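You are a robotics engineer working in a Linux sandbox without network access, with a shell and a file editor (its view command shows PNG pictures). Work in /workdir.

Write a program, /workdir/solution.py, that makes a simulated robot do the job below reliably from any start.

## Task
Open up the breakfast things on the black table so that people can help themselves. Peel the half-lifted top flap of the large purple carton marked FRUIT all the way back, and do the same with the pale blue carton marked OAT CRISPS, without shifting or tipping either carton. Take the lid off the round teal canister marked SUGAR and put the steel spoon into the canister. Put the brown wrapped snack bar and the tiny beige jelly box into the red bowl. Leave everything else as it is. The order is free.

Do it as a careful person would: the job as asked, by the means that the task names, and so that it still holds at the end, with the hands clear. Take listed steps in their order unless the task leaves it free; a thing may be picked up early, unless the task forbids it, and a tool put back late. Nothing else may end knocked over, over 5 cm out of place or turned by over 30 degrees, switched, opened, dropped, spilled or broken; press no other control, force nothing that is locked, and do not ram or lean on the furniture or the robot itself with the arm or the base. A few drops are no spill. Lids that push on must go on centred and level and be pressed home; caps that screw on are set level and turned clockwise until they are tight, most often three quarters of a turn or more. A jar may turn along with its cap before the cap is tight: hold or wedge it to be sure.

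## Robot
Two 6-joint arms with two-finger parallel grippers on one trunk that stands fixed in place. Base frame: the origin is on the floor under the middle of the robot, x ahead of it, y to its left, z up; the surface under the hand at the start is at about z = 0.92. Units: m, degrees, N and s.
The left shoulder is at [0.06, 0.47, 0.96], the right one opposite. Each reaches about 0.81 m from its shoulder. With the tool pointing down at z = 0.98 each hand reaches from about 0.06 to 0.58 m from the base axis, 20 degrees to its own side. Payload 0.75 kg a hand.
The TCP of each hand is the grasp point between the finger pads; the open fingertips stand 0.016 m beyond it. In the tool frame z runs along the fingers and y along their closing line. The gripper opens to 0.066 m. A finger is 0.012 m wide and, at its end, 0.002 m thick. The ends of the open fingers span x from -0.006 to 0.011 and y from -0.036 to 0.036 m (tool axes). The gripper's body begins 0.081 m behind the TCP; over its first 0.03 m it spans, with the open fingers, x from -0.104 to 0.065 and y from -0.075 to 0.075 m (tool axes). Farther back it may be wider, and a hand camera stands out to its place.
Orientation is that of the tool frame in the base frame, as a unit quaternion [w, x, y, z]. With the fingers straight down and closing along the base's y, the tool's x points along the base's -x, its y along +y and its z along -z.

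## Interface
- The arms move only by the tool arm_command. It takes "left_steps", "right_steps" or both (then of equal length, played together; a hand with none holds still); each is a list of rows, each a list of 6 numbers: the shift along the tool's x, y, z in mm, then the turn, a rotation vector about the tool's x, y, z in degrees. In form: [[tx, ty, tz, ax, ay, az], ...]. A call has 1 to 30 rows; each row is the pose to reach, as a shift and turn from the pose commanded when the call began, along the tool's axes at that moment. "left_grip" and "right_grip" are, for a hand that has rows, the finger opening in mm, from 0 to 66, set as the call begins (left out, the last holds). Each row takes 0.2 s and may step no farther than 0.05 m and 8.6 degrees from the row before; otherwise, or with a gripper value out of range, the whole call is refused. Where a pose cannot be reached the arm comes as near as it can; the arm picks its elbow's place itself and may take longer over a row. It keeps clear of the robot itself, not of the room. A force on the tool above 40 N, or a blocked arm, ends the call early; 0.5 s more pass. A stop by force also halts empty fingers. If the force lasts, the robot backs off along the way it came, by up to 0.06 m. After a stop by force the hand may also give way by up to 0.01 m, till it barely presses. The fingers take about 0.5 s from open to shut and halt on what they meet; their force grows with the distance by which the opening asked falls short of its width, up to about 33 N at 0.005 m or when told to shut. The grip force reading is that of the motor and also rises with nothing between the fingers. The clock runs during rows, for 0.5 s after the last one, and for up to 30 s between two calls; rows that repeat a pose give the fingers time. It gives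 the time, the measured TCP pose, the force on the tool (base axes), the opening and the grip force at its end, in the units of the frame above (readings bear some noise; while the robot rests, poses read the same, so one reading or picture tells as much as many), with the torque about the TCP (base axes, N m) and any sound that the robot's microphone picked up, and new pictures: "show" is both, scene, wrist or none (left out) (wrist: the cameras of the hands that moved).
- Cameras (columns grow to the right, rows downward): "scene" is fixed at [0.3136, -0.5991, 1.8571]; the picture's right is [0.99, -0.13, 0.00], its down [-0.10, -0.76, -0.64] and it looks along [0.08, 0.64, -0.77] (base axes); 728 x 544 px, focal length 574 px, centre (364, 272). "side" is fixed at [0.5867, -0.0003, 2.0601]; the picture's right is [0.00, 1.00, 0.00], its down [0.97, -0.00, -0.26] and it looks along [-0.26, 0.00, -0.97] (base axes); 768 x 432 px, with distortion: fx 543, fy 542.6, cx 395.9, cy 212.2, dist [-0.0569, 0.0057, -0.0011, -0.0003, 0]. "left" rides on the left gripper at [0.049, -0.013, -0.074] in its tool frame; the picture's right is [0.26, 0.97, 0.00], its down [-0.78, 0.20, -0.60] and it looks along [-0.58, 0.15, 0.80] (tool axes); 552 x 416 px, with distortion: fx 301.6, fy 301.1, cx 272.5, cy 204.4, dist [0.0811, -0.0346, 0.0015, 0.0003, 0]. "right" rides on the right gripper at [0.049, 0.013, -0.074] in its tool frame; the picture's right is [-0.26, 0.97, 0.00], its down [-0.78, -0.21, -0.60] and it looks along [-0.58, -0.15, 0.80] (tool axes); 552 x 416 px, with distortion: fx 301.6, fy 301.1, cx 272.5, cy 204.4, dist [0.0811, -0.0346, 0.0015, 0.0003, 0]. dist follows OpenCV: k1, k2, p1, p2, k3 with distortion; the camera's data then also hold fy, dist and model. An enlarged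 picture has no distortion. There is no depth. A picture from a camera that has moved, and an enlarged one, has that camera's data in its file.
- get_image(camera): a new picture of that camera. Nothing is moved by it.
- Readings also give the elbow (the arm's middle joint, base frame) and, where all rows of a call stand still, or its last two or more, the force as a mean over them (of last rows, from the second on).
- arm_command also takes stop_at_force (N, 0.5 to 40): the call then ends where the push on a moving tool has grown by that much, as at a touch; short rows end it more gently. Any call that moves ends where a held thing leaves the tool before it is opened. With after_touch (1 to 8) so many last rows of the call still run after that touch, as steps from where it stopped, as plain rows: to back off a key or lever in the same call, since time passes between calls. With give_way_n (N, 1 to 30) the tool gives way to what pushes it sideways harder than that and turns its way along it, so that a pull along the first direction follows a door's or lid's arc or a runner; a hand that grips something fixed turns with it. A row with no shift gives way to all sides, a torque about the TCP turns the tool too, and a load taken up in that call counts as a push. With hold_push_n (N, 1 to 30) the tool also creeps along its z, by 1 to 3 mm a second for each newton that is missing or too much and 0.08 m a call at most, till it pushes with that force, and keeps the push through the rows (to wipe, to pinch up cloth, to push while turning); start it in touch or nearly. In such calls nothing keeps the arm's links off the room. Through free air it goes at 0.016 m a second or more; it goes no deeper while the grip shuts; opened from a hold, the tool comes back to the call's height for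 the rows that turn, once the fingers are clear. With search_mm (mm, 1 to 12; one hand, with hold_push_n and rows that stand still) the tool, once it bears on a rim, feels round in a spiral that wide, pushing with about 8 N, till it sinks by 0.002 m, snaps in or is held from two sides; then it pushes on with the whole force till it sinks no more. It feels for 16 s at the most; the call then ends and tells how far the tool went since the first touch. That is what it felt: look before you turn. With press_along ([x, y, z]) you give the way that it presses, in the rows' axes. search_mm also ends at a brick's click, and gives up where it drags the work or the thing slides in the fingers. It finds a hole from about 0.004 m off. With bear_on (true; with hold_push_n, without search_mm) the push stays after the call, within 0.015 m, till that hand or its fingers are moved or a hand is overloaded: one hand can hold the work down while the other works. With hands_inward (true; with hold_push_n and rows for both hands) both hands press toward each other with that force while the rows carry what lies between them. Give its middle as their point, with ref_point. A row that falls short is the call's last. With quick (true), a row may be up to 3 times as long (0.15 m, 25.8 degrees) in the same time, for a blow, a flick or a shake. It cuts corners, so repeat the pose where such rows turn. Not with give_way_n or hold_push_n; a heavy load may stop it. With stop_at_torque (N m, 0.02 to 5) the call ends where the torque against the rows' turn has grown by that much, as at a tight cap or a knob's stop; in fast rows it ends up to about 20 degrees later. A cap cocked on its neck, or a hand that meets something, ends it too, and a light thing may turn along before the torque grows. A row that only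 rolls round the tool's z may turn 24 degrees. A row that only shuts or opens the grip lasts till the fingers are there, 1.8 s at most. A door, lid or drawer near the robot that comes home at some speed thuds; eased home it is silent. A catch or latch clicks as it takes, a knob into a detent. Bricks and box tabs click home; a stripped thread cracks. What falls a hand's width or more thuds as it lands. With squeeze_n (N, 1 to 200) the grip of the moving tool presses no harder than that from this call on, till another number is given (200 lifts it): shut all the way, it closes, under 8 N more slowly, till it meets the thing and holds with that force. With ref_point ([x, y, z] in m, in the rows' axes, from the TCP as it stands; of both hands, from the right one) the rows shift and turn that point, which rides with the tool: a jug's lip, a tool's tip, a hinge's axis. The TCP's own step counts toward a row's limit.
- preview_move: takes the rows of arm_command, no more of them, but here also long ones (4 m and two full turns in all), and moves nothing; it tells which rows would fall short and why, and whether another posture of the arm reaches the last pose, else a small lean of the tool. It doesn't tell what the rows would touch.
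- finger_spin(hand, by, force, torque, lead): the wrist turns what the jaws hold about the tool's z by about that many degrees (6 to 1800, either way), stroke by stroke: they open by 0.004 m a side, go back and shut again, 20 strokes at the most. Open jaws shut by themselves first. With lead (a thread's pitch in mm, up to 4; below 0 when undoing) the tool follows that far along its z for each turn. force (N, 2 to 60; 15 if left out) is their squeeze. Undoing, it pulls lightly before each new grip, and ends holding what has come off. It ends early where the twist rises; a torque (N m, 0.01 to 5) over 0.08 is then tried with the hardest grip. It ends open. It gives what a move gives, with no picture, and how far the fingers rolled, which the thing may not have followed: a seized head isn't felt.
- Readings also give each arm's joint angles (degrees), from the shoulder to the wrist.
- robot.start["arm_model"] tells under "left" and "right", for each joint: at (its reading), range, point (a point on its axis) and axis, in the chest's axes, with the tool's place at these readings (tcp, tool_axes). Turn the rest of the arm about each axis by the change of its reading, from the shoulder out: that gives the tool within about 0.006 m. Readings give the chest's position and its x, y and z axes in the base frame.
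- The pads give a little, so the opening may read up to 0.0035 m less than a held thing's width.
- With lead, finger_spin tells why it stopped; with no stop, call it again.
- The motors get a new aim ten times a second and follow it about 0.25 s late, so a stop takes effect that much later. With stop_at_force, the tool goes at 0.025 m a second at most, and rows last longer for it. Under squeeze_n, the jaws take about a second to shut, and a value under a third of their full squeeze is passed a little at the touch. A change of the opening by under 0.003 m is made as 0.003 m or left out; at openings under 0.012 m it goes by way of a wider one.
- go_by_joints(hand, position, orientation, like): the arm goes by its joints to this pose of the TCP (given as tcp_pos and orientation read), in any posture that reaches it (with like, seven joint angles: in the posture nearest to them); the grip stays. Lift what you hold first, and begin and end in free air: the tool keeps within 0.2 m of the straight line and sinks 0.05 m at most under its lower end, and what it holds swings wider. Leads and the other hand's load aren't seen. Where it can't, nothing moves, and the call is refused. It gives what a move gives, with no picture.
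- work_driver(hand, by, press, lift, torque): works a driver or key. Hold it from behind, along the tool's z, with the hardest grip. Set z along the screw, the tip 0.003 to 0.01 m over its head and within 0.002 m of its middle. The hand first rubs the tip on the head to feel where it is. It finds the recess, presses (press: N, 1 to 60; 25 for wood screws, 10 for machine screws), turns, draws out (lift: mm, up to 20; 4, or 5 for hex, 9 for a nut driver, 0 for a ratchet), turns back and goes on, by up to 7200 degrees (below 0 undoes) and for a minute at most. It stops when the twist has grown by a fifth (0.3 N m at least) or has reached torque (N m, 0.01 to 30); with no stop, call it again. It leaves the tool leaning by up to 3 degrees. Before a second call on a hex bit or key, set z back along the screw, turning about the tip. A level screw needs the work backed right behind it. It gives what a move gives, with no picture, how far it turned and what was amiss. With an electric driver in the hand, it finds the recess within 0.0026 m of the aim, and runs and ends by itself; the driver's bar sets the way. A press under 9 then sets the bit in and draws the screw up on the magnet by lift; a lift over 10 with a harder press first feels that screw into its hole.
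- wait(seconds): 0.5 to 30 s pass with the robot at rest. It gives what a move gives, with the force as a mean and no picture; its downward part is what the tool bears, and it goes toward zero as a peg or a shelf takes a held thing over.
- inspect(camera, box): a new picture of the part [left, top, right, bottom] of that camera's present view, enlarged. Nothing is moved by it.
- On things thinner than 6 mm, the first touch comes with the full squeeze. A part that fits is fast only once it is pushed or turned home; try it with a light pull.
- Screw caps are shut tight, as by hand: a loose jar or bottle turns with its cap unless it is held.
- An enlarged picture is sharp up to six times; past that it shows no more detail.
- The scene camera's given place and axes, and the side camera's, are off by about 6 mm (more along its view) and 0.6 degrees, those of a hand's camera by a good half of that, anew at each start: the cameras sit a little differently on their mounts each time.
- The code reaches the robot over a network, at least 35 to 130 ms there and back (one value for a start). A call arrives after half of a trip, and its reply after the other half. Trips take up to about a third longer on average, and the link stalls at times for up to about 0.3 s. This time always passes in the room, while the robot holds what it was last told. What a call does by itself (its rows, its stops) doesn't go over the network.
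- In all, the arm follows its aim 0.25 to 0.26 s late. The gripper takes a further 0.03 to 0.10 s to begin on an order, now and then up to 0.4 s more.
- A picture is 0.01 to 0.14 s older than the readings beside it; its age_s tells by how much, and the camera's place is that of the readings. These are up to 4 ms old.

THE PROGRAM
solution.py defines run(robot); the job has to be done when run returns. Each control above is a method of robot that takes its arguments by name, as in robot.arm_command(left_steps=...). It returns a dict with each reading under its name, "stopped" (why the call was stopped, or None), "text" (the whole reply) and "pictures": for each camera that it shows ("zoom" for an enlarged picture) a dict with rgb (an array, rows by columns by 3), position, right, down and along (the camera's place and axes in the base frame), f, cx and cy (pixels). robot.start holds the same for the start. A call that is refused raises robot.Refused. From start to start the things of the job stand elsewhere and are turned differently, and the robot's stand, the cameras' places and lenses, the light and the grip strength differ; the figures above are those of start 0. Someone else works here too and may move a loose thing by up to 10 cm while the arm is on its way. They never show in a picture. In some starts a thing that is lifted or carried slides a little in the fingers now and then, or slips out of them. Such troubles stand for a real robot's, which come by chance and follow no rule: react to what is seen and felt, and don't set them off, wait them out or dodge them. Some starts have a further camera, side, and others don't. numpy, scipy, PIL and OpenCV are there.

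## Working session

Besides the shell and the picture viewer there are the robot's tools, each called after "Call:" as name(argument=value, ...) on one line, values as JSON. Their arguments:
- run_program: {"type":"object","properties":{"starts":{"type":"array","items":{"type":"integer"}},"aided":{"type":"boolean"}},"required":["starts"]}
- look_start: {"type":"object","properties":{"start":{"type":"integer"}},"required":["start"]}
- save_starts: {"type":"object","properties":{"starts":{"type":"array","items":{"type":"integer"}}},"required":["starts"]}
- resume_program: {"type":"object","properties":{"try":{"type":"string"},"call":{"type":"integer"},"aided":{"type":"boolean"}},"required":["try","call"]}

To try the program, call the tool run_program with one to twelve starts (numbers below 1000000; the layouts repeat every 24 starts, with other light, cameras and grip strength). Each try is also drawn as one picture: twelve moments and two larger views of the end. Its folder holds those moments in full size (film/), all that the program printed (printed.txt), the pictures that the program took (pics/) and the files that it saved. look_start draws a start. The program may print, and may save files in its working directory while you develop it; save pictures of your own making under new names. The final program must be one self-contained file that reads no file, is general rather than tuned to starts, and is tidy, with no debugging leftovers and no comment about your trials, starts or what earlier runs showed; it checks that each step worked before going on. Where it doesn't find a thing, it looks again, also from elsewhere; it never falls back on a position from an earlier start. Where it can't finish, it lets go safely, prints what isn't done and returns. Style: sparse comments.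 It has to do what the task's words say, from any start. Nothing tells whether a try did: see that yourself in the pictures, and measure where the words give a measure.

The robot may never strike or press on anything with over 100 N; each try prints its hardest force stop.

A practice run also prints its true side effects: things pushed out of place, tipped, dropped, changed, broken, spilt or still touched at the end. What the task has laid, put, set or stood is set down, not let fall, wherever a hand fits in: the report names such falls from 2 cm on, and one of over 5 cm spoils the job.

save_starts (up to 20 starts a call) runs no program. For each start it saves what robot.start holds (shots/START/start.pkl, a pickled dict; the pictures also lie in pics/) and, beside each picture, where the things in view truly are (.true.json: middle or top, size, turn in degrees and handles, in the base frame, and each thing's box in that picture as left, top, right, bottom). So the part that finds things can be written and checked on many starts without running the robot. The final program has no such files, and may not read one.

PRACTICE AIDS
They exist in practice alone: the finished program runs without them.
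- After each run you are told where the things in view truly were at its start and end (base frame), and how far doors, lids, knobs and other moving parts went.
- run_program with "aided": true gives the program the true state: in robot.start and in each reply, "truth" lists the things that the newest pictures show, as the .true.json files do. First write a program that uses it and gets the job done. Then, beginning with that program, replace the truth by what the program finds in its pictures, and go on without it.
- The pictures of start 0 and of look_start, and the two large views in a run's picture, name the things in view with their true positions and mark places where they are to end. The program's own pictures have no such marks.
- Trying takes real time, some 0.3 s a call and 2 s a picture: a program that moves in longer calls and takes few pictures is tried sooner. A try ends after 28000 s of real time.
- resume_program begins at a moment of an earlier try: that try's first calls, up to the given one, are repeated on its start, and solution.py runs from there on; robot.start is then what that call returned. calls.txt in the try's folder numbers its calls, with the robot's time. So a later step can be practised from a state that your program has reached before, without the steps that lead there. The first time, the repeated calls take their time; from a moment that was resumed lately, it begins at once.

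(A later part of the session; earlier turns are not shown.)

```bash
cd /workdir; python3 dev/build.py final; cp solution.py dev/final_v7.py; rm -rf dev/src_v7; cp -r src dev/src_v7; diff dev/final_v6.py solution.py; python3 -m pyflakes solution.py 2>/dev/null; grep -nE "open\(|pickle|truth|print\(|import " solution.py; cat src/f_arm.py
```

```text
979c979
<         name = last.name
---
>         name, others = last.name, [other for other in self.things.values() if other.name != last.name]
990,991c990,993
<             free = fit.inside or all(other.gap(core).min() > -0.006 for other in self.things.values() if other.name != name)
<             if merit(fit) > GOOD_FIT[name] + 0.05 and fit.seen > 0.45 and free:
---
>             free = fit.inside or all(other.gap(core).min() > -0.006 for other in others)
>             shared = fit.inside and any(other.inside == fit.inside for other in others)  # its neighbour may cover most of it
>             need, share = (0.42, 0.25) if shared else (GOOD_FIT[name] + 0.05, 0.45)
>             if merit(fit) > need and fit.seen > share and free:
2:from copy import copy
3:from dataclasses import dataclass, replace
4:from itertools import product
6:import cv2
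7:import numpy as np
8:from scipy import ndimage
9:from scipy.spatial.transform import Rotation
1717:            print(f'Setback: {trouble}')
1747:        print(f'Not done: {", ".join(left)}.' if left else 'All done.')


class Setback(Exception):
    """A step did not go as planned and has to be begun again."""


class Impasse(Setback):
    """A step cannot be done as things stand."""


class FixedCamera:
    spread = np.r_[[0.6 * DEG] * 3, [0.008] * 3]
    drift = np.zeros(6)

    def __init__(self, name):
        self.name, self.error = name, np.zeros(6)

    def reading(self, view):
        return view.origin, view.axes

    def place(self, reading, error):
        return reading[0] + error[3:], reading[1] @ turn(error[:3]).T


class Arm:
    """An arm with its camera. Its error is six joint offsets, a shift of the hand, and a turn and a shift of the lens."""
    spread = np.r_[np.array([1, 0.5, 0.5, 3, 2, 2.5]) * DEG, 0.003, 0.004, 0.003, [0.35 * DEG] * 3, [0.0008] * 3]
    drift = np.r_[np.array([0.05, 0.05, 0.07, 0.1, 0.1, 0.1]) * DEG, [0.0004] * 3, np.zeros(6)]

    def __init__(self, robot, name, things):
        start = robot.start
        self.robot, self.name, self.things = robot, name, things
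        self.shoulder = np.add(start['chest position'], start['arm_model'][name]['point'][1])
        self.side = np.sign(self.shoulder[1])
        self.error, self.load, self.clutter = np.zeros(15), None, np.zeros((0, 2))
        self.note(start)
        self.home, self.aim, self.bias = self.read, self.read, np.zeros(6)
        pos, axes = forward(self.shoulder, self.read)[:2]
        view = View(start['pictures'][name])
        self.lens, self.lens_axes = (view.origin - pos) @ axes, view.axes @ axes
        view.origin, view.axes = self.lens, self.lens_axes
        for side in (-1, 1):
            view.hidden |= view.region(finger(WIDE, side), 0.003)
        self.window = view

    def note(self, reply):
        w, *xyz = reply[f'{self.name}_orientation']
        self.read = inverse(self.shoulder, np.array(reply[f'{self.name}_tcp_pos']), Rotation.from_quat([*xyz, w]).as_matrix())
        self.opening, self.push = reply[f'{self.name}_opening'], reply[f'{self.name}_force'][2]

    def base(self, error=None):
        error = self.error if error is None else error
        return error[6:9] + forward(self.shoulder, self.home)[0] - forward(0, self.home + error[:6])[0]

    @property
    def joints(self):
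        return self.read + self.error[:6]

    @property
    def pose(self):
        return forward(self.base(), self.joints)[:2]

    def reading(self, view):
        axes = view.axes.T @ self.lens_axes
        return inverse(self.shoulder, view.origin - axes @ self.lens, axes)

    def place(self, reading, error):
        pos, axes = forward(self.base(error), reading + error[:6])[:2]
        axes = axes @ turn(error[9:12])
        return pos + axes @ (self.lens + error[12:]), self.lens_axes @ axes.T

    def find_lens(self, views):
        """Find where the camera sits on the hand from the edges of the open fingers."""
        view, lines = self.window, []
        for side in (-1, 1):
            corners = finger(WIDE, side, (0, 0.032, 0.045))
            lines += [np.linspace(corners[a], corners[b], 14)[1:-1] for a, b in ((8, 0), (0, 2), (3, 7))]
        points = np.vstack(lines)
        along = np.repeat([np.subtract(*view.project(line[[0, -1]])) for line in lines], 12, axis=0)
        across = along[:, ::-1] * [1, -1] / norm(along)[:, None]
        for step, blur in ((0.0015, 2.5), (0.0002, 0.7)):
            softs = [cv2.GaussianBlur(each.tone, (0, 0), blur) for each in views]
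            shifts = self.error[12:] + step * np.array(list(product(range(-7, 8), repeat=3)))
            near, far = (view.project(points - shifts[:, None]) + side * across * (blur + 0.5) for side in (-1, 1))
            slopes = [norm(view.sample(soft, near) - view.sample(soft, far)) for soft in softs]
            self.error[12:] = shifts[np.sqrt(slopes).sum((0, 2)).argmax()]

    def balls(self, q, hand=None, base=None):
        """Centres and radii of balls that fill the arm, its hand and its load."""
        hand = self.hand() if hand is None else hand
        base = self.base() if base is None else base
        pos, axes, elbow, wrist = forward(base, q)
        share = np.arange(1, 9)[:, None] / 8
        links = np.vstack([base + share * (elbow - base), elbow + share * (wrist - elbow)])
        return np.vstack([hand[:, :3] @ axes.T + pos, links]), np.r_[hand[:, 3], np.full(len(links), 0.04)]

    def hand(self):
        load = [] if self.load is None else [np.c_[self.load, np.zeros(len(self.load))]]
        return np.vstack([hand_balls(self.opening), *load])

    def sway(self):
        """Balls on the arc along which the far end of a long load may swing between the fingers."""
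        if self.load is not None and norm(self.load).max() > 0.08:
            end = self.load[norm(self.load).argmax()]
            return np.array([[*rot(1, angle * DEG) @ end * share, 0] for angle in range(-80, 81, 20) for share in (0.6, 1)])

    def solve(self, pos, axes):
        """Joint angles for this pose, or None if it is out of reach."""
        q = inverse(self.base(), pos, axes)
        read = q - self.error[:6]
        return q if ((read > JOINT_RANGE[0]) & (read < JOINT_RANGE[1])).all() else None

    def gaps(self, path, hand=None, touch=()):
        """The least gap at each posture of a path. Fingers and load may touch the things named, or the table."""
        hand, base = self.hand() if hand is None else hand, self.base()
        points, radii = (np.array(part) for part in zip(*(self.balls(q, hand, base) for q in path)))
        near, least = points[..., 2] < TABLE + 0.36, np.ones(radii.shape)
        points, radii = points[near], radii[near]
        x, y, z = points.T
        gaps = {name: thing.gap(points) for name, thing in self.things.items()}
        gaps.update(table=np.where(x > 0.2, z - TABLE, 1), clutter=np.maximum(y - WORK_AREA[0, 1], z - TABLE - 0.17))
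        least[near] = np.min([np.where((radii > 0) | (name not in touch), gap - radii, 1) for name, gap in gaps.items()], axis=0)
        return least.min(1, initial=0.08)

    def clearance(self, path, hand=None, touch=()):
        return -1.0 if any(q is None for q in path) else self.gaps(path, hand, touch).min()

    def room(self, poses, hand=None, touch=()):
        return self.clearance([self.solve(*pose) for pose in poses], hand, touch)

    def dip(self, pos, axes):
        """How far the gripper's body comes down into the height of a low thing, over cluttered parts of the table."""
        centres = BODY[:, :3] @ axes.T + pos
        dips = [(TABLE + 0.037 + radius - centre[2], centre[:2], radius) for centre, radius in zip(centres, BODY[:, 3])]
        return max((dip for dip, centre, radius in dips if dip > 0 and (norm(self.clutter - centre) < radius).any()), default=0)

    def sight(self, pos, axes, points, skip):
        """The share of the points that the camera would see from this pose, past the open fingers and the things."""
        local = (points - pos) @ axes
        seen = (self.window.sample(self.window.hidden, self.window.project(local), 1)[0] < 0.5) & (self.window.depth(local) > 0.05)
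        rays = np.linspace(points, pos + axes @ self.lens, 16)[1:].reshape(-1, 3)
        for name, thing in self.things.items():
            if name not in skip:
                seen &= (thing.gap(rays) > 0.004).reshape(15, -1).all(0)
        return seen.mean()

    def vantage(self, points, choices, skip=(), ranges=(0.22, 0.29, 0.36)):
        """The posture with the best view of the points, among choices of tool axes that are given with a cost."""
        middle, options = (points.min(0) + points.max(0)) / 2, []
        for (cost, axes), distance, slant in product(choices, ranges, (0.25, 0.45)):
            pos = middle - axes @ (self.lens + distance * np.array([-slant, 0.1 * self.side, 1]) / np.hypot(1, slant))
            q = self.solve(pos, axes)
            if q is not None:
                options.append((cost + distance + 0.03 * norm(q - self.joints), (pos, axes)))
        pose, _ = cheapest(options, lambda pose: 2 - 2 * self.sight(*pose, points, skip) if self.room([pose]) > 0.03 else np.inf)
        if pose is None:
            raise Setback(f'no place to look from for the {self.name} arm')
        return self.solve(*pose)

    def bearing(self, point):
        return np.arctan2(*(point - self.shoulder)[1::-1])

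    def lag(self, way):
        """How far the command must lead each joint to turn it this way. The shoulder's friction grows with its load."""
        pos, _, elbow, wrist = forward(0, self.read)
        lever = norm((0.36 * elbow + 0.43 * wrist + 0.21 * pos)[:2])
        return self.bias + (0.17 - np.array([0.3, 0.4 + 5 * lever, 1.05, 0.35, 0.4, 0.3]) * (way < 0)) * DEG

    def play(self, path, rest=1, grip=None, **options):
        """One call through these joint angles, after rows that take up the joints' play. Returns why it was stopped."""
        start, way = self.read, path[-1] - self.joints
        lead = np.clip(self.aim - start, self.lag(-1) - 0.4 * DEG, self.lag(1) + 0.4 * DEG)
        lead = np.where(abs(way) > 0.25 * DEG, self.lag(way), lead)
        aims = [*np.linspace(self.aim, start + lead, int(abs(start + lead - self.aim).max() / (1.5 * DEG) + 1.6))[1:],
                *(q - self.error[:6] + lead for q in path)]
        pos0, axes0 = forward(0, self.aim)[:2]
        rows = [np.r_[(pos - pos0) @ axes0 * 1000, turn_vector(axes0.T @ axes) / DEG].tolist()
                for pos, axes, *_ in (forward(0, aim) for aim in aims)]
        options[f'{self.name}_steps'] = rows + rows[-1:] * rest
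        if grip is not None:
            options[f'{self.name}_grip'] = float(np.clip(grip, 0, WIDE) * 1000)
        reply = self.robot.arm_command(**options)
        self.note(reply)
        if reply['stopped'] or 'commanded pose' in reply['text'] or abs(aims[-1] - self.read).max() > 10 * DEG:
            self.aim = self.read
        else:
            self.aim, moved = aims[-1], self.read - start
            self.bias += 0.35 * np.clip(self.aim - self.read - self.lag(moved), -DEG, DEG) * (abs(moved) > 0.3 * DEG)
        return reply['stopped']

    def move(self, path, **options):
        stopped = self.play(path, **options)
        if stopped:
            raise Setback(f'the {self.name} arm {stopped}')

    def sweep(self, between, stride, **options):
        """Follow between(share), which leads from the present joint angles to the goal, in rows of a safe length."""
        for _ in range(8):
            way = between()
            poses = [forward(0, way(share)) for share in np.linspace(0, 1, 25)]
            rows = int(24 * max(max(norm(a[0] - b[0]) / stride, norm(turn_vector(a[1].T @ b[1])) / (6.8 * DEG))
                                for a, b in zip(poses, poses[1:]))) + 1
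            self.move([way(k / rows) for k in range(1, min(rows, 17) + 1)], **options)
            if rows <= 17:
                return

    def swing(self, goal, **options):
        def between():
            start = self.joints
            return lambda share: start + share * (goal - start)
        self.sweep(between, 0.045 if self.load is None else 0.03, **options)

    def line(self, goal, goal_axes=None, stride=0.025, **options):
        goal_axes = self.pose[1] if goal_axes is None else goal_axes

        def between():
            (pos, axes), base = self.pose, self.base()
            spin = turn_vector(goal_axes @ axes.T)
            return lambda share: inverse(base, pos + share * (goal - pos), turn(share * spin) @ axes)
        if min(between()(share)[4] for share in np.linspace(0.1, 1, 10)) < 6 * DEG:
            raise Setback(f'the {self.name} wrist would pass its dead point')
        self.sweep(between, stride, **options)

    def glide(self, start, end, step, lag=1.0):
        """Go from pose to pose in short calls, which make up for the joints' lag. Returns the way left if held back."""
        length = norm(end[0] - start[0])
        along = (end[0] - start[0]) / max(length, 1e-9)
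        for pose in poses_between(start, end, int(length / step) + 1)[1:]:
            before = self.pose[0]
            self.line(*pose, stride=step * 0.6)
            if (pose[0] - self.pose[0]) @ along > lag and (self.pose[0] - before) @ along < 0.0012:
                return norm(end[0] - self.pose[0])
        return 0.0

    def settle(self, pose, within):
        target = pose[0]
        for _ in range(3):
            if norm(self.pose[0] - pose[0]) > within:
                self.line(target, pose[1])
                target = target + (pose[0] - self.pose[0]) * 0.6

    def sink(self, height):
        """Go on down to this height of the TCP, unless the fingers land on something first."""
        for step in (0.001, 0.003, 0.003):
            pos = self.pose[0]
            if pos[2] < height + 0.001:
                return
            self.line(np.r_[pos[:2], height - step])
            if (step > 0.001 or self.push > 10.5) and self.pose[0][2] > pos[2] - 0.0005:
                return

    def nod(self, drop):
        """Lower the fingers by the wrist alone, which has the least play."""
        pos, axes = self.pose
        side = np.cross(UP, axes[:, 2])
        nodded = turn(side / norm(side) ** 2 * drop / HAND) @ axes
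        self.move([inverse(self.base(), pos + HAND * (nodded - axes)[:, 2], nodded)])

    def grip(self, opening, force=200):
        """Set the fingers. A thing that shifts between them may end the call, so it is repeated."""
        for _ in range(3):
            if not self.play([self.joints], rest=4, grip=opening, squeeze_n=force):
                return

    def withdraw(self):
        pos, axes = self.pose
        moves = [(UP - axes[:, 2]) * 0.036, UP * 0.01 - axes[:, 2] * 0.055, UP * 0.06, UP * 0.03]
        ways = [poses_between((pos, axes), (pos + move, axes), 3)[1:] for move in moves]
        gaps = [self.room(way) + self.room(way[-1:]) for way in ways]
        if self.room([(pos, axes)]) < 0.03 and max(gaps) > -1:
            self.line(*ways[np.argmax(gaps)][-1], stride=0.012)

    def raised(self, q):
        """Some postures above and beside this one."""
        pos, axes = forward(self.base(), q)[:2]
        lifts = [(0, 0.06), (0, 0.13), (0.06, 0.06), (0.07, 0.16), (0.14, 0.12), (0.14, 0.24)]
        back = (self.shoulder - pos) * [1, 1, 0] / norm((self.shoulder - pos)[:2])
        found = [self.solve(pos + back * away + UP * rise, axes) for away, rise in lifts]
        found += [self.solve(*forward(self.base(), q + np.array([aside, -12, 0, 0, 0, 0]) * DEG)[:2]) for aside in (-10, 0, 10)]
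        return [each for each in found if each is not None]

    def route(self, goal):
        """The postures on a short way to the goal that keeps well clear of the things."""
        start, hand = self.joints, hand_balls(WIDE) if self.load is None else self.hand()
        high = [(start + goal) / 2 * [1, 0, 0, 0, 1, 1] + [0, lean, bend, 0, 0, 0] for lean, bend in ((-0.3, 1.2), (-0.1, 0.8))]
        routes = [[start, *first, *middle, *last, goal] for first in [[]] + [[q] for q in self.raised(start)]
                  for middle in [[]] + [[q] for q in high] for last in [[]] + [[q] for q in self.raised(goal)]]
        ends, sway, legs = self.gaps([start, goal], hand), self.sway(), {}

        def narrowness(a, b):
            key = a.tobytes() + b.tobytes()
            if key not in legs:
                length = norm((b - a) * JOINT_SCALE)
                path = np.linspace(a, b, int(length / 0.09) + 3)
                gaps, least = self.gaps(path, hand), min(0.012, *ends[[a is start, b is goal]], 1) - 0.006
                near = gaps if sway is None else np.minimum(gaps, self.gaps(path, sway, ('table',)) + 0.005)
                legs[key] = np.inf if gaps.min() < least else 4 * length * np.mean(np.maximum(0, (0.04 - near) / 0.018) ** 3)
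            return legs[key]

        route, _ = cheapest([((0.1 + norm(np.diff(route, axis=0) * JOINT_SCALE)).sum(), route) for route in routes],
                            lambda route: sum(map(narrowness, route, route[1:])))
        if route is None:
            raise Setback(f'no clear way for the {self.name} arm')
        return route[1:]

    def travel(self, goal):
        """Go to a posture around the things. An empty hand opens on the way."""
        if goal is None:
            raise Setback(f'a pose is out of reach of the {self.name} arm')
        for q in self.route(goal):
            self.swing(q, grip=WIDE if self.load is None else None)
```

Call:
run_program(starts=[169,170,171,172,173,174,175,176,177,178,179,180])

```text
start 169: the program ran to its end; ended at 466 s after 382 calls; force stops 0; side effects: none; picture: runs/046_start169/film.png
truly, at the start (base frame, m): pastry box flap middle [0.552, 0.216, 1.13], turned to 39.6 degrees (shut 0.0, open 170.0); oat cereal box flap middle [0.552, -0.034, 1.135], turned to 39.8 degrees (shut 0.0, open 170.0); canister middle [0.364, 0.15, 0.987], turned -11.0 degrees; spoon middle [0.357, 0.392, 0.929], turned -130.0 degrees; snack bar middle [0.37, -0.167, 0.931], turned -13.0 degrees; bowl middle [0.357, -0.012, 0.946], turned -86.0 degrees; jelly box middle [0.434, -0.291, 0.945], turned 28.0 degrees; raisin box middle [0.347, -0.688, 0.987], turned 0.0 degrees; can of soup middle [0.478, -0.69, 0.975], turned -70.0 degrees; lid middle [0.364, 0.15, 1.063], turned -11.0 degrees; pastry pack middle [0.539, 0.27, 0.994], turned -90.0 degrees; sponge middle [0.57, -0.395, 0.936]; shortbread box middle [0.583, -0.575, 0.957], turned -87.0 degrees; pastry pack middle [0.561, 0.27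, 0.994], turned -90.0 degrees; camera power brick middle [0.595, 0.485, 0.935], turned -90.0 degrees; rice cake box middle [0.365, -0.816, 1.005], turned -96.0 degrees
truly, at the end (base frame, m): pastry box flap middle [0.607, 0.216, 1.117], turned to 170.0 degrees (shut 0.0, open 170.0); oat cereal box flap middle [0.602, -0.034, 1.124], turned to 169.0 degrees (shut 0.0, open 170.0); canister middle [0.364, 0.15, 0.987], turned -10.0 degrees; spoon middle [0.38, 0.135, 1.009], turned 135.0 degrees; snack bar middle [0.362, -0.012, 0.962], turned -122.0 degrees; bowl middle [0.358, -0.012, 0.946], turned -86.0 degrees; jelly box middle [0.332, 0.003, 0.952], turned 58.0 degrees; raisin box middle [0.347, -0.688, 0.987], turned 0.0 degrees; lid middle [0.488, 0.4, 0.942], turned 29.0 degrees; can of soup middle [0.478, -0.69, 0.975], turned -70.0 degrees; pastry pack middle [0.539, 0.27, 0.994], turned -90.0 degrees; sponge middle [0.57, -0.395, 0.936]; pastry pack middle [0.561, 0.27, 0.994], turned -90.0 degrees; shortbread box middle [0.583, -0.575, 0.957], turned -87.0 degrees; camera power brick middle [0.595, 0.485, 0.935], turned -90.0 degrees; rice cake box middle [0.365, -0.816, 1.005], turned -96.0 degrees
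truly, parts that move: pastry box flap turns from 0 (shut) to 170 (open) degrees: 39.6 at the start, 39.6 to 170 on the way, 170 at the end; oat cereal box flap turns from 0 (shut) to 170 (open) degrees: 39.8 at the start, 39.8 to 169 on the way, 169 at the end; right table drawer slides from 0 (shut) to 330 (open) mm: 0 at the start, 0 to 0 on the way, 0 at the end; left table drawer slides from 0 (shut) to 330 (open) mm: 0 at the start, 0 to 0 on the way, 0 at the end
Setback: the fingers missed the jelly
All done.

start 170: the program ran to its end; ended at 444 s after 353 calls; force stops 0; side effects: none; picture: runs/046_start170/film.png
truly, at the start (base frame, m): pastry box flap middle [0.552, 0.214, 1.13], turned to 39.6 degrees (shut 0.0, open 170.0); oat cereal box flap middle [0.552, -0.036, 1.135], turned to 39.8 degrees (shut 0.0, open 170.0); canister middle [0.434, 0.149, 0.987], turned -89.0 degrees; spoon middle [0.444, 0.359, 0.929], turned -91.0 degrees; snack bar middle [0.345, -0.193, 0.931], turned 74.0 degrees; bowl middle [0.376, -0.009, 0.946], turned 172.0 degrees; jelly box middle [0.566, -0.304, 0.945], turned 17.0 degrees; raisin box middle [0.347, -0.688, 0.987], turned 0.0 degrees; can of soup middle [0.478, -0.69, 0.975], turned -70.0 degrees; pastry pack middle [0.539, 0.268, 0.994], turned -90.0 degrees; sponge middle [0.57, -0.395, 0.936]; lid middle [0.434, 0.149, 1.063], turned -89.0 degrees; shortbread box middle [0.583, -0.575, 0.957], turned -87.0 degrees; pastry pack middle [0.561, 0.268, 0.994], turned -90.0 degrees; camera power brick middle [0.595, 0.485, 0.935], turned -90.0 degrees; rice cake box middle [0.365, -0.816, 1.005], turned -96.0 degrees
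truly, at the end (base frame, m): pastry box flap middle [0.606, 0.214, 1.119], turned to 167.0 degrees (shut 0.0, open 170.0); oat cereal box flap middle [0.602, -0.036, 1.124], turned to 170.0 degrees (shut 0.0, open 170.0); canister middle [0.434, 0.15, 0.987], turned -89.0 degrees; spoon middle [0.45, 0.135, 1.009], turned 134.0 degrees; snack bar middle [0.373, -0.006, 0.961], turned 58.0 degrees; bowl middle [0.375, -0.008, 0.946], turned 172.0 degrees; jelly box middle [0.4, -0.023, 0.964], turned 58.0 degrees; lid middle [0.349, 0.483, 0.942], turned -49.0 degrees; raisin box middle [0.347, -0.688, 0.987], turned 0.0 degrees; can of soup middle [0.478, -0.69, 0.975], turned -70.0 degrees; pastry pack middle [0.539, 0.268, 0.994], turned -90.0 degrees; sponge middle [0.57, -0.395, 0.936]; shortbread box middle [0.583, -0.575, 0.957], turned -87.0 degrees; pastry pack middle [0.561, 0.268, 0.994], turned -90.0 degrees; camera power brick middle [0.595, 0.485, 0.935], turned -90.0 degrees; rice cake box middle [0.365, -0.816, 1.005], turned -96.0 degrees
truly, parts that move: pastry box flap turns from 0 (shut) to 170 (open) degrees: 39.6 at the start, 39.6 to 167 on the way, 167 at the end; oat cereal box flap turns from 0 (shut) to 170 (open) degrees: 39.8 at the start, 39.8 to 170 on the way, 170 at the end; right table drawer slides from 0 (shut) to 330 (open) mm: 0 at the start, 0 to 0 on the way, 0 at the end; left table drawer slides from 0 (shut) to 330 (open) mm: 0 at the start, 0 to 0 on the way, 0 at the end
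All done.

start 171: the program ran to its end; ended at 435 s after 365 calls; force stops 0; side effects: none; picture: runs/046_start171/film.png
truly, at the start (base frame, m): pastry box flap middle [0.552, 0.194, 1.13], turned to 39.6 degrees (shut 0.0, open 170.0); oat cereal box flap middle [0.552, -0.056, 1.135], turned to 39.8 degrees (shut 0.0, open 170.0); canister middle [0.417, 0.153, 0.987], turned 3.0 degrees; spoon middle [0.401, 0.288, 0.929], turned 4.0 degrees; snack bar middle [0.314, -0.204, 0.931], turned -140.0 degrees; bowl middle [0.384, -0.049, 0.946], turned 166.0 degrees; jelly box middle [0.606, -0.251, 0.945], turned 79.0 degrees; sponge middle [0.57, -0.495, 0.936]; lid middle [0.417, 0.153, 1.063], turned 3.0 degrees; raisin box middle [0.347, -0.788, 0.987], turned 0.0 degrees; pastry pack middle [0.539, 0.248, 0.994], turned -90.0 degrees; camera power brick middle [0.595, 0.385, 0.935], turned -90.0 degrees; pastry pack middle [0.561, 0.248, 0.994], turned -90.0 degrees; shortbread box middle [0.583, -0.675, 0.957], turned -87.0 degrees; pastry box middle [0.55, 0.194, 1.015], turned -90.0 degrees; can of soup middle [0.478, -0.79, 0.975], turned -70.0 degrees
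truly, at the end (base frame, m): pastry box flap middle [0.607, 0.194, 1.117], turned to 169.8 degrees (shut 0.0, open 170.0); oat cereal box flap middle [0.603, -0.056, 1.125], turned to 168.6 degrees (shut 0.0, open 170.0); canister middle [0.417, 0.153, 0.987], turned 3.0 degrees; spoon middle [0.436, 0.142, 1.009], turned 151.0 degrees; snack bar middle [0.383, -0.045, 0.962], turned -132.0 degrees; bowl middle [0.385, -0.048, 0.946], turned 166.0 degrees; jelly box middle [0.406, -0.068, 0.963], turned 49.0 degrees; lid middle [0.35, 0.391, 0.942], turned 22.0 degrees; sponge middle [0.57, -0.495, 0.936]; raisin box middle [0.347, -0.788, 0.987], turned 0.0 degrees; pastry pack middle [0.539, 0.248, 0.994], turned -90.0 degrees; camera power brick middle [0.595, 0.385, 0.935], turned -90.0 degrees; pastry pack middle [0.561, 0.248, 0.994], turned -90.0 degrees; pastry box middle [0.55, 0.194, 1.015], turned -90.0 degrees; shortbread box middle [0.583, -0.675, 0.957], turned -87.0 degrees; can of soup middle [0.478, -0.79, 0.975], turned -70.0 degrees
truly, parts that move: pastry box flap turns from 0 (shut) to 170 (open) degrees: 39.6 at the start, 39.6 to 169.8 on the way, 169.8 at the end; oat cereal box flap turns from 0 (shut) to 170 (open) degrees: 39.8 at the start, 39.8 to 168.6 on the way, 168.6 at the end; right table drawer slides from 0 (shut) to 330 (open) mm: 0 at the start, 0 to 0 on the way, 0 at the end; left table drawer slides from 0 (shut) to 330 (open) mm: 0 at the start, 0 to 0 on the way, 0 at the end
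Setback: the bar has moved
All done.

start 172: the program ran to its end; ended at 432 s after 361 calls; force stops 0; side effects: none; picture: runs/046_start172/film.png
truly, at the start (base frame, m): pastry box flap middle [0.552, 0.202, 1.13], turned to 39.6 degrees (shut 0.0, open 170.0); oat cereal box flap middle [0.552, -0.048, 1.135], turned to 39.8 degrees (shut 0.0, open 170.0); canister middle [0.371, 0.13, 0.987], turned -159.0 degrees; spoon middle [0.351, 0.26, 0.929], turned 11.0 degrees; snack bar middle [0.295, -0.18, 0.931], turned 99.0 degrees; bowl middle [0.431, -0.075, 0.946], turned 4.0 degrees; jelly box middle [0.38, -0.25, 0.945], turned -80.0 degrees; sponge middle [0.57, -0.495, 0.936]; lid middle [0.371, 0.13, 1.063], turned -159.0 degrees; raisin box middle [0.347, -0.788, 0.987], turned 0.0 degrees; pastry pack middle [0.561, 0.256, 0.994], turned -90.0 degrees; camera power brick middle [0.595, 0.385, 0.935], turned -90.0 degrees; pastry box middle [0.55, 0.202, 1.015], turned -90.0 degrees; shortbread box middle [0.583, -0.675, 0.957], turned -87.0 degrees; can of soup middle [0.478, -0.79, 0.975], turned -70.0 degrees; right table drawer middle [0.425, -0.58, 0.781], slid to 0.0 (shut 0.0, open 0.33)
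truly, at the end (base frame, m): pastry box flap middle [0.606, 0.202, 1.117], turned to 170.0 degrees (shut 0.0, open 170.0); oat cereal box flap middle [0.603, -0.048, 1.124], turned to 169.6 degrees (shut 0.0, open 170.0); canister middle [0.37, 0.128, 0.987], turned -158.0 degrees; spoon middle [0.386, 0.111, 1.01], turned 136.0 degrees; snack bar middle [0.439, -0.079, 0.963], turned 49.0 degrees; bowl middle [0.432, -0.076, 0.946], turned 5.0 degrees; jelly box middle [0.41, -0.055, 0.952], turned -135.0 degrees; lid middle [0.357, 0.372, 0.942], turned -138.0 degrees; sponge middle [0.57, -0.495, 0.936]; pastry pack middle [0.539, 0.256, 0.994], turned -90.0 degrees; raisin box middle [0.347, -0.788, 0.987], turned 0.0 degrees; pastry pack middle [0.561, 0.256, 0.994], turned -90.0 degrees; camera power brick middle [0.595, 0.385, 0.935], turned -90.0 degrees; pastry box middle [0.55, 0.202, 1.015], turned -90.0 degrees; shortbread box middle [0.583, -0.675, 0.957], turned -87.0 degrees; camera mains cord middle [0.416, 0.474, 0.761]
truly, parts that move: pastry box flap turns from 0 (shut) to 170 (open) degrees: 39.6 at the start, 39.6 to 170 on the way, 170 at the end; oat cereal box flap turns from 0 (shut) to 170 (open) degrees: 39.8 at the start, 39.8 to 169.6 on the way, 169.6 at the end; right table drawer slides from 0 (shut) to 330 (open) mm: 0 at the start, 0 to 0 on the way, 0 at the end; left table drawer slides from 0 (shut) to 330 (open) mm: 0 at the start, 0 to 0 on the way, 0 at the end
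All done.

start 173: the program ran to its end; ended at 450 s after 358 calls; force stops 0; side effects: none; picture: runs/046_start173/film.png
truly, at the start (base frame, m): pastry box flap middle [0.552, 0.049, 1.13], turned to 39.6 degrees (shut 0.0, open 170.0); oat cereal box flap middle [0.552, -0.201, 1.135], turned to 39.8 degrees (shut 0.0, open 170.0); canister middle [0.43, 0.032, 0.987], turned -65.0 degrees; spoon middle [0.413, 0.188, 0.929], turned -171.0 degrees; snack bar middle [0.366, -0.323, 0.931], turned -177.0 degrees; bowl middle [0.406, -0.2, 0.946], turned -180.0 degrees; jelly box middle [0.388, -0.404, 0.945], turned 47.0 degrees; raisin box middle [0.347, -0.688, 0.987], turned 0.0 degrees; can of soup middle [0.478, -0.69, 0.975], turned -70.0 degrees; sponge middle [0.57, -0.395, 0.936]; shortbread box middle [0.583, -0.575, 0.957], turned -87.0 degrees; camera power brick middle [0.595, 0.485, 0.935], turned -90.0 degrees; rice cake box middle [0.365, -0.816, 1.005], turned -96.0 degrees; oat cereal box middle [0.55, -0.201, 1.019], turned -90.0 degrees; right table drawer middle [0.425, -0.48, 0.781], slid to 0.0 (shut 0.0, open 0.33); camera mains cord middle [0.416, 0.574, 0.761]
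truly, at the end (base frame, m): pastry box flap middle [0.606, 0.049, 1.118], turned to 168.7 degrees (shut 0.0, open 170.0); oat cereal box flap middle [0.602, -0.201, 1.125], turned to 167.4 degrees (shut 0.0, open 170.0); canister middle [0.43, 0.032, 0.987], turned -65.0 degrees; spoon middle [0.447, 0.017, 1.01], turned 136.0 degrees; snack bar middle [0.412, -0.203, 0.963], turned -137.0 degrees; bowl middle [0.407, -0.2, 0.946], turned -180.0 degrees; jelly box middle [0.387, -0.181, 0.962], turned 48.0 degrees; raisin box middle [0.347, -0.688, 0.987], turned 0.0 degrees; lid middle [0.376, 0.3, 0.942], turned -25.0 degrees; can of soup middle [0.478, -0.69, 0.975], turned -70.0 degrees; sponge middle [0.57, -0.395, 0.936]; shortbread box middle [0.583, -0.575, 0.957], turned -87.0 degrees; camera power brick middle [0.595, 0.485, 0.935], turned -90.0 degrees; rice cake box middle [0.365, -0.816, 1.005], turned -96.0 degrees; oat cereal box middle [0.55, -0.201, 1.019], turned -90.0 degrees; right table drawer middle [0.425, -0.48, 0.781], slid to 0.0 (shut 0.0, open 0.33)
truly, parts that move: pastry box flap turns from 0 (shut) to 170 (open) degrees: 39.6 at the start, 39.6 to 168.7 on the way, 168.7 at the end; oat cereal box flap turns from 0 (shut) to 170 (open) degrees: 39.8 at the start, 39.8 to 167.4 on the way, 167.4 at the end; right table drawer slides from 0 (shut) to 330 (open) mm: 0 at the start, 0 to 0 on the way, 0 at the end; left table drawer slides from 0 (shut) to 330 (open) mm: 0 at the start, 0 to 0 on the way, 0 at the end
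All done.

start 174: the program ran to its end; ended at 448 s after 360 calls; force stops 0; side effects: none; picture: runs/046_start174/film.png
truly, at the start (base frame, m): pastry box flap middle [0.602, 0.112, 1.13], turned to 39.6 degrees (shut 0.0, open 170.0); oat cereal box flap middle [0.602, -0.138, 1.135], turned to 39.8 degrees (shut 0.0, open 170.0); canister middle [0.393, 0.056, 0.987], turned -163.0 degrees; spoon middle [0.4, 0.245, 0.929], turned -5.0 degrees; snack bar middle [0.422, -0.39, 0.931], turned -94.0 degrees; bowl middle [0.432, -0.122, 0.946], turned -75.0 degrees; jelly box middle [0.418, -0.27, 0.945], turned 13.0 degrees; raisin box middle [0.397, -0.688, 0.987], turned 0.0 degrees; can of soup middle [0.528, -0.69, 0.975], turned -70.0 degrees; rice cake box middle [0.415, -0.816, 1.005], turned -96.0 degrees; sponge middle [0.62, -0.395, 0.936]; shortbread box middle [0.633, -0.575, 0.957], turned -87.0 degrees; camera power brick middle [0.645, 0.485, 0.935], turned -90.0 degrees; right table drawer middle [0.475, -0.48, 0.781], slid to 0.0 (shut 0.0, open 0.33); lid middle [0.393, 0.056, 1.063], turned -163.0 degrees; camera mains cord middle [0.466, 0.574, 0.761]
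truly, at the end (base frame, m): pastry box flap middle [0.657, 0.112, 1.117], turned to 170.0 degrees (shut 0.0, open 170.0); oat cereal box flap middle [0.653, -0.138, 1.124], turned to 170.0 degrees (shut 0.0, open 170.0); canister middle [0.393, 0.056, 0.987], turned -163.0 degrees; spoon middle [0.409, 0.042, 1.009], turned 136.0 degrees; snack bar middle [0.435, -0.124, 0.962], turned -137.0 degrees; bowl middle [0.432, -0.123, 0.946], turned -75.0 degrees; jelly box middle [0.412, -0.101, 0.964], turned 46.0 degrees; lid middle [0.427, 0.35, 0.942], turned -123.0 degrees; raisin box middle [0.397, -0.688, 0.987], turned 0.0 degrees; can of soup middle [0.528, -0.69, 0.975], turned -70.0 degrees; rice cake box middle [0.415, -0.816, 1.005], turned -96.0 degrees; sponge middle [0.62, -0.395, 0.936]; shortbread box middle [0.633, -0.575, 0.957], turned -87.0 degrees; camera power brick middle [0.645, 0.485, 0.935], turned -90.0 degrees; right table drawer middle [0.475, -0.48, 0.781], slid to 0.0 (shut 0.0, open 0.33); camera mains cord middle [0.466, 0.574, 0.761]
truly, parts that move: pastry box flap turns from 0 (shut) to 170 (open) degrees: 39.6 at the start, 39.6 to 170 on the way, 170 at the end; oat cereal box flap turns from 0 (shut) to 170 (open) degrees: 39.8 at the start, 39.8 to 170 on the way, 170 at the end; right table drawer slides from 0 (shut) to 330 (open) mm: 0 at the start, 0 to 0 on the way, 0 at the end; left table drawer slides from 0 (shut) to 330 (open) mm: 0 at the start, 0 to 0 on the way, 0 at the end
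All done.

start 175: the program ran to its end; ended at 427 s after 357 calls; force stops 0; side effects: none; picture: runs/046_start175/film.png
truly, at the start (base frame, m): pastry box flap middle [0.587, 0.08, 1.13], turned to 39.6 degrees (shut 0.0, open 170.0); oat cereal box flap middle [0.587, -0.17, 1.135], turned to 39.8 degrees (shut 0.0, open 170.0); canister middle [0.346, 0.02, 0.987], turned -109.0 degrees; spoon middle [0.425, 0.13, 0.929], turned 0.0 degrees; snack bar middle [0.339, -0.364, 0.931], turned 74.0 degrees; bowl middle [0.455, -0.159, 0.946], turned 98.0 degrees; jelly box middle [0.461, -0.39, 0.945], turned -2.0 degrees; sponge middle [0.57, -0.495, 0.936]; raisin box middle [0.347, -0.788, 0.987], turned 0.0 degrees; camera power brick middle [0.595, 0.385, 0.935], turned -90.0 degrees; shortbread box middle [0.583, -0.675, 0.957], turned -87.0 degrees; can of soup middle [0.478, -0.79, 0.975], turned -70.0 degrees; right table drawer middle [0.425, -0.58, 0.781], slid to 0.0 (shut 0.0, open 0.33); camera mains cord middle [0.416, 0.474, 0.761]; oat cereal box middle [0.585, -0.17, 1.019], turned -90.0 degrees
truly, at the end (base frame, m): pastry box flap middle [0.641, 0.08, 1.118], turned to 167.7 degrees (shut 0.0, open 170.0); oat cereal box flap middle [0.638, -0.169, 1.126], turned to 166.8 degrees (shut 0.0, open 170.0); canister middle [0.346, 0.019, 0.987], turned -108.0 degrees; spoon middle [0.353, 0.001, 1.008], turned 122.0 degrees; snack bar middle [0.455, -0.159, 0.961], turned 60.0 degrees; bowl middle [0.455, -0.159, 0.946], turned 98.0 degrees; jelly box middle [0.428, -0.143, 0.966], turned 59.0 degrees; lid middle [0.372, 0.245, 0.942], turned -88.0 degrees; sponge middle [0.57, -0.495, 0.936]; raisin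 box middle [0.347, -0.788, 0.987], turned 0.0 degrees; camera power brick middle [0.595, 0.385, 0.935], turned -90.0 degrees; shortbread box middle [0.583, -0.675, 0.957], turned -87.0 degrees; can of soup middle [0.478, -0.79, 0.975], turned -70.0 degrees; camera mains cord middle [0.416, 0.474, 0.761]; right table drawer middle [0.425, -0.58, 0.781], slid to 0.0 (shut 0.0, open 0.33); oat cereal box middle [0.586, -0.17, 1.019], turned -89.0 degrees
truly, parts that move: pastry box flap turns from 0 (shut) to 170 (open) degrees: 39.6 at the start, 39.6 to 167.7 on the way, 167.7 at the end; oat cereal box flap turns from 0 (shut) to 170 (open) degrees: 39.8 at the start, 39.8 to 166.8 on the way, 166.8 at the end; right table drawer slides from 0 (shut) to 330 (open) mm: 0 at the start, 0 to 0 on the way, 0 at the end; left table drawer slides from 0 (shut) to 330 (open) mm: 0 at the start, 0 to 0 on the way, 0 at the end
All done.

start 176: the program ran to its end; ended at 449 s after 358 calls; force stops 0; side effects: none; picture: runs/046_start176/film.png
truly, at the start (base frame, m): pastry box flap middle [0.552, 0.064, 1.13], turned to 39.6 degrees (shut 0.0, open 170.0); oat cereal box flap middle [0.552, -0.186, 1.135], turned to 39.8 degrees (shut 0.0, open 170.0); canister middle [0.435, 0.001, 0.987], turned 7.0 degrees; spoon middle [0.353, 0.143, 0.929], turned -179.0 degrees; snack bar middle [0.38, -0.296, 0.931], turned 0.0 degrees; bowl middle [0.352, -0.185, 0.946], turned 7.0 degrees; jelly box middle [0.41, -0.389, 0.945], turned 82.0 degrees; raisin box middle [0.347, -0.688, 0.987], turned 0.0 degrees; can of soup middle [0.478, -0.69, 0.975], turned -70.0 degrees; sponge middle [0.57, -0.395, 0.936]; shortbread box middle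 [0.583, -0.575, 0.957], turned -87.0 degrees; camera power brick middle [0.595, 0.485, 0.935], turned -90.0 degrees; rice cake box middle [0.365, -0.816, 1.005], turned -96.0 degrees; right table drawer middle [0.425, -0.48, 0.781], slid to 0.0 (shut 0.0, open 0.33); oat cereal box middle [0.55, -0.186, 1.019], turned -90.0 degrees; camera mains cord middle [0.416, 0.574, 0.761]
truly, at the end (base frame, m): pastry box flap middle [0.606, 0.064, 1.117], turned to 170.0 degrees (shut 0.0, open 170.0); oat cereal box flap middle [0.602, -0.186, 1.124], turned to 170.0 degrees (shut 0.0, open 170.0); canister middle [0.435, 0.001, 0.987], turned 7.0 degrees; spoon middle [0.452, -0.016, 1.01], turned 137.0 degrees; snack bar middle [0.353, -0.185, 0.961], turned -135.0 degrees; bowl middle [0.352, -0.185, 0.946], turned 7.0 degrees; jelly box middle [0.329, -0.165, 0.965], turned 46.0 degrees; raisin box middle [0.347, -0.688, 0.987], turned 0.0 degrees; lid middle [0.359, 0.265, 0.942], turned 27.0 degrees; can of soup middle [0.478, -0.69, 0.975], turned -70.0 degrees; sponge middle [0.57, -0.395, 0.936]; shortbread box middle [0.583, -0.575, 0.957], turned -87.0 degrees; camera power brick middle [0.595, 0.485, 0.935], turned -90.0 degrees; rice cake box middle [0.365, -0.816, 1.005], turned -96.0 degrees; right table drawer middle [0.425, -0.48, 0.781], slid to 0.0 (shut 0.0, open 0.33); oat cereal box middle [0.55, -0.186, 1.019], turned -90.0 degrees
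truly, parts that move: pastry box flap turns from 0 (shut) to 170 (open) degrees: 39.6 at the start, 39.6 to 170 on the way, 170 at the end; oat cereal box flap turns from 0 (shut) to 170 (open) degrees: 39.8 at the start, 39.8 to 170 on the way, 170 at the end; right table drawer slides from 0 (shut) to 330 (open) mm: 0 at the start, 0 to 0 on the way, 0 at the end; left table drawer slides from 0 (shut) to 330 (open) mm: 0 at the start, 0 to 0 on the way, 0 at the end
All done.

start 177: the program ran to its end; ended at 503 s after 411 calls; force stops 0; side effects: none; picture: runs/046_start177/film.png
truly, at the start (base frame, m): pastry box flap middle [0.552, 0.171, 1.13], turned to 39.6 degrees (shut 0.0, open 170.0); oat cereal box flap middle [0.552, -0.079, 1.135], turned to 39.8 degrees (shut 0.0, open 170.0); canister middle [0.364, 0.1, 0.987], turned -11.0 degrees; spoon middle [0.41, 0.3, 0.929], turned 143.0 degrees; snack bar middle [0.357, -0.251, 0.931], turned -155.0 degrees; bowl middle [0.409, -0.095, 0.946], turned -7.0 degrees; jelly box middle [0.469, -0.328, 0.945], turned 109.0 degrees; raisin box middle [0.347, -0.588, 0.987], turned 0.0 degrees; can of soup middle [0.478, -0.59, 0.975], turned -70.0 degrees; rice cake box middle [0.365, -0.716, 1.005], turned -96.0 degrees; shortbread box middle [0.583, -0.475, 0.957], turned -87.0 degrees; pastry pack middle [0.539, 0.225, 0.994], turned -90.0 degrees; camera power brick middle [0.595, 0.585, 0.935], turned -90.0 degrees; sponge middle [0.57, -0.295, 0.936]; lid middle [0.364, 0.1, 1.063], turned -11.0 degrees; can of vegetables middle [0.52, -0.725, 0.961], turned -90.0 degrees
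truly, at the end (base frame, m): pastry box flap middle [0.606, 0.171, 1.119], turned to 167.3 degrees (shut 0.0, open 170.0); oat cereal box flap middle [0.604, -0.079, 1.124], turned to 170.0 degrees (shut 0.0, open 170.0); canister middle [0.364, 0.101, 0.987], turned -11.0 degrees; spoon middle [0.381, 0.086, 1.009], turned 136.0 degrees; snack bar middle [0.41, -0.095, 0.964], turned -135.0 degrees; bowl middle [0.409, -0.095, 0.946], turned -7.0 degrees; jelly box middle [0.389, -0.071, 0.959], turned 51.0 degrees; raisin box middle [0.347, -0.588, 0.987], turned 0.0 degrees; can of soup middle [0.478, -0.59, 0.975], turned -70.0 degrees; lid middle [0.484, 0.394, 0.942], turned 49.0 degrees; rice cake box middle [0.365, -0.716, 1.005], turned -96.0 degrees; shortbread box middle [0.583, -0.475, 0.957], turned -87.0 degrees; pastry pack middle [0.539, 0.225, 0.994], turned -90.0 degrees; camera power brick middle [0.595, 0.585, 0.935], turned -90.0 degrees; sponge middle [0.57, -0.295, 0.936]; can of vegetables middle [0.52, -0.725, 0.961], turned -90.0 degrees
truly, parts that move: pastry box flap turns from 0 (shut) to 170 (open) degrees: 39.6 at the start, 39.6 to 167.3 on the way, 167.3 at the end; oat cereal box flap turns from 0 (shut) to 170 (open) degrees: 39.8 at the start, 39.8 to 170 on the way, 170 at the end; right table drawer slides from 0 (shut) to 330 (open) mm: 0 at the start, 0 to 0 on the way, 0 at the end; left table drawer slides from 0 (shut) to 330 (open) mm: 0 at the start, 0 to 0 on the way, 0 at the end
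All done.

start 178: the program ran to its end; ended at 439 s after 362 calls; force stops 0; side effects: none; picture: runs/046_start178/film.png
truly, at the start (base frame, m): pastry box flap middle [0.552, 0.099, 1.13], turned to 39.6 degrees (shut 0.0, open 170.0); oat cereal box flap middle [0.552, -0.151, 1.135], turned to 39.8 degrees (shut 0.0, open 170.0); canister middle [0.362, 0.041, 0.987], turned 130.0 degrees; spoon middle [0.342, 0.276, 0.929], turned 158.0 degrees; snack bar middle [0.378, -0.337, 0.931], turned -118.0 degrees; bowl middle [0.362, -0.144, 0.946], turned 98.0 degrees; jelly box middle [0.6, -0.306, 0.945], turned -18.0 degrees; raisin box middle [0.347, -0.688, 0.987], turned 0.0 degrees; can of soup middle [0.478, -0.69, 0.975], turned -70.0 degrees; sponge middle [0.57, -0.395, 0.936]; shortbread box middle [0.583, -0.575, 0.957], turned -87.0 degrees; camera power brick middle [0.595, 0.485, 0.935], turned -90.0 degrees; rice cake box middle [0.365, -0.816, 1.005], turned -96.0 degrees; right table drawer middle [0.425, -0.48, 0.781], slid to 0.0 (shut 0.0, open 0.33); pastry pack middle [0.539, 0.153, 0.994], turned -90.0 degrees; camera mains cord middle [0.416, 0.574, 0.761]
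truly, at the end (base frame, m): pastry box flap middle [0.606, 0.099, 1.117], turned to 170.0 degrees (shut 0.0, open 170.0); oat cereal box flap middle [0.602, -0.151, 1.124], turned to 170.0 degrees (shut 0.0, open 170.0); canister middle [0.361, 0.042, 0.987], turned 128.0 degrees; spoon middle [0.373, 0.023, 1.009], turned 124.0 degrees; snack bar middle [0.362, -0.143, 0.964], turned -135.0 degrees; bowl middle [0.362, -0.144, 0.946], turned 98.0 degrees; jelly box middle [0.384, -0.166, 0.966], turned 45.0 degrees; lid middle [0.368, 0.385, 0.942], turned 169.0 degrees; raisin box middle [0.347, -0.688, 0.987], turned 0.0 degrees; can of soup middle [0.478, -0.69, 0.975], turned -70.0 degrees; sponge middle [0.57, -0.395, 0.936]; shortbread box middle [0.583, -0.575, 0.957], turned -87.0 degrees; camera power brick middle [0.595, 0.485, 0.935], turned -90.0 degrees; rice cake box middle [0.365, -0.816, 1.005], turned -96.0 degrees; right table drawer middle [0.425, -0.48, 0.781], slid to 0.0 (shut 0.0, open 0.33); pastry pack middle [0.539, 0.153, 0.994], turned -90.0 degrees
truly, parts that move: pastry box flap turns from 0 (shut) to 170 (open) degrees: 39.6 at the start, 39.6 to 170 on the way, 170 at the end; oat cereal box flap turns from 0 (shut) to 170 (open) degrees: 39.8 at the start, 39.8 to 170 on the way, 170 at the end; right table drawer slides from 0 (shut) to 330 (open) mm: 0 at the start, 0 to 0 on the way, 0 at the end; left table drawer slides from 0 (shut) to 330 (open) mm: 0 at the start, 0 to 0 on the way, 0 at the end
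All done.

start 179: the program ran to its end; ended at 451 s after 356 calls; force stops 0; side effects: none; picture: runs/046_start179/film.png
truly, at the start (base frame, m): pastry box flap middle [0.602, 0.112, 1.13], turned to 39.6 degrees (shut 0.0, open 170.0); oat cereal box flap middle [0.602, -0.138, 1.135], turned to 39.8 degrees (shut 0.0, open 170.0); canister middle [0.427, 0.024, 0.987], turned 168.0 degrees; spoon middle [0.408, 0.167, 0.929], turned 24.0 degrees; snack bar middle [0.417, -0.289, 0.931], turned -169.0 degrees; bowl middle [0.416, -0.14, 0.946], turned -175.0 degrees; jelly box middle [0.525, -0.355, 0.945], turned -5.0 degrees; sponge middle [0.62, -0.545, 0.936]; raisin box middle [0.397, -0.838, 0.987], turned 0.0 degrees; camera power brick middle [0.645, 0.335, 0.935], turned -90.0 degrees; camera mains cord middle [0.466, 0.424, 0.761]; right table drawer middle [0.475, -0.63, 0.781], slid to 0.0 (shut 0.0, open 0.33)
truly, at the end (base frame, m): pastry box flap middle [0.656, 0.112, 1.118], turned to 168.9 degrees (shut 0.0, open 170.0); oat cereal box flap middle [0.653, -0.138, 1.124], turned to 170.0 degrees (shut 0.0, open 170.0); canister middle [0.426, 0.024, 0.987], turned 168.0 degrees; spoon middle [0.443, 0.011, 1.009], turned 137.0 degrees; snack bar middle [0.417, -0.139, 0.961], turned -136.0 degrees; bowl middle [0.417, -0.14, 0.946], turned -174.0 degrees; jelly box middle [0.436, -0.163, 0.965], turned 44.0 degrees; lid middle [0.407, 0.283, 0.942], turned -153.0 degrees; sponge middle [0.62, -0.545, 0.936]; raisin box middle [0.397, -0.838, 0.987], turned 0.0 degrees; camera power brick middle [0.645, 0.335, 0.935], turned -90.0 degrees; camera mains cord middle [0.466, 0.424, 0.761]
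truly, parts that move: pastry box flap turns from 0 (shut) to 170 (open) degrees: 39.6 at the start, 39.6 to 168.9 on the way, 168.9 at the end; oat cereal box flap turns from 0 (shut) to 170 (open) degrees: 39.8 at the start, 39.8 to 170 on the way, 170 at the end; right table drawer slides from 0 (shut) to 330 (open) mm: 0 at the start, 0 to 0 on the way, 0 at the end; left table drawer slides from 0 (shut) to 330 (open) mm: 0 at the start, 0 to 0 on the way, 0 at the end
All done.

start 180: the program ran to its end; ended at 454 s after 362 calls; force stops 0; side effects: none; picture: runs/046_start180/film.png
truly, at the start (base frame, m): pastry box flap middle [0.569, 0.13, 1.13], turned to 39.6 degrees (shut 0.0, open 170.0); oat cereal box flap middle [0.569, -0.12, 1.135], turned to 39.8 degrees (shut 0.0, open 170.0); canister middle [0.369, 0.059, 0.987], turned -79.0 degrees; spoon middle [0.379, 0.319, 0.929], turned -115.0 degrees; snack bar middle [0.382, -0.261, 0.931], turned -106.0 degrees; bowl middle [0.381, -0.096, 0.946], turned 94.0 degrees; jelly box middle [0.49, -0.304, 0.945], turned -10.0 degrees; raisin box middle [0.397, -0.738, 0.987], turned 0.0 degrees; sponge middle [0.62, -0.445, 0.936]; can of soup middle [0.528, -0.74, 0.975], turned -70.0 degrees; camera power brick middle [0.645, 0.435, 0.935], turned -90.0 degrees; pastry pack middle [0.556, 0.184, 0.994], turned -90.0 degrees; shortbread box middle [0.633, -0.625, 0.957], turned -87.0 degrees; right table drawer middle [0.475, -0.53, 0.781], slid to 0.0 (shut 0.0, open 0.33); lid middle [0.369, 0.059, 1.063], turned -79.0 degrees; camera mains cord middle [0.466, 0.524, 0.761]
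truly, at the end (base frame, m): pastry box flap middle [0.624, 0.13, 1.117], turned to 170.0 degrees (shut 0.0, open 170.0); oat cereal box flap middle [0.619, -0.12, 1.124], turned to 169.2 degrees (shut 0.0, open 170.0); canister middle [0.369, 0.059, 0.987], turned -78.0 degrees; spoon middle [0.383, 0.038, 1.011], turned 122.0 degrees; snack bar middle [0.387, -0.097, 0.963], turned -134.0 degrees; bowl middle [0.382, -0.096, 0.946], turned 94.0 degrees; jelly box middle [0.362, -0.073, 0.952], turned 41.0 degrees; lid middle [0.515, 0.355, 0.942], turned -39.0 degrees; raisin box middle [0.397, -0.738, 0.987], turned 0.0 degrees; sponge middle [0.62, -0.445, 0.936]; can of soup middle [0.528, -0.74, 0.975], turned -70.0 degrees; camera power brick middle [0.645, 0.435, 0.935], turned -90.0 degrees; pastry pack middle [0.556, 0.184, 0.994], turned -90.0 degrees; shortbread box middle [0.633, -0.625, 0.957], turned -87.0 degrees; right table drawer middle [0.475, -0.53, 0.781], slid to 0.0 (shut 0.0, open 0.33); pastry pack middle [0.578, 0.184, 0.994], turned -90.0 degrees
truly, parts that move: pastry box flap turns from 0 (shut) to 170 (open) degrees: 39.6 at the start, 39.6 to 170 on the way, 170 at the end; oat cereal box flap turns from 0 (shut) to 170 (open) degrees: 39.8 at the start, 39.8 to 169.2 on the way, 169.2 at the end; right table drawer slides from 0 (shut) to 330 (open) mm: 0 at the start, 0 to 0 on the way, 0 at the end; left table drawer slides from 0 (shut) to 330 (open) mm: 0 at the start, 0 to 0 on the way, 0 at the end
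All done.
```

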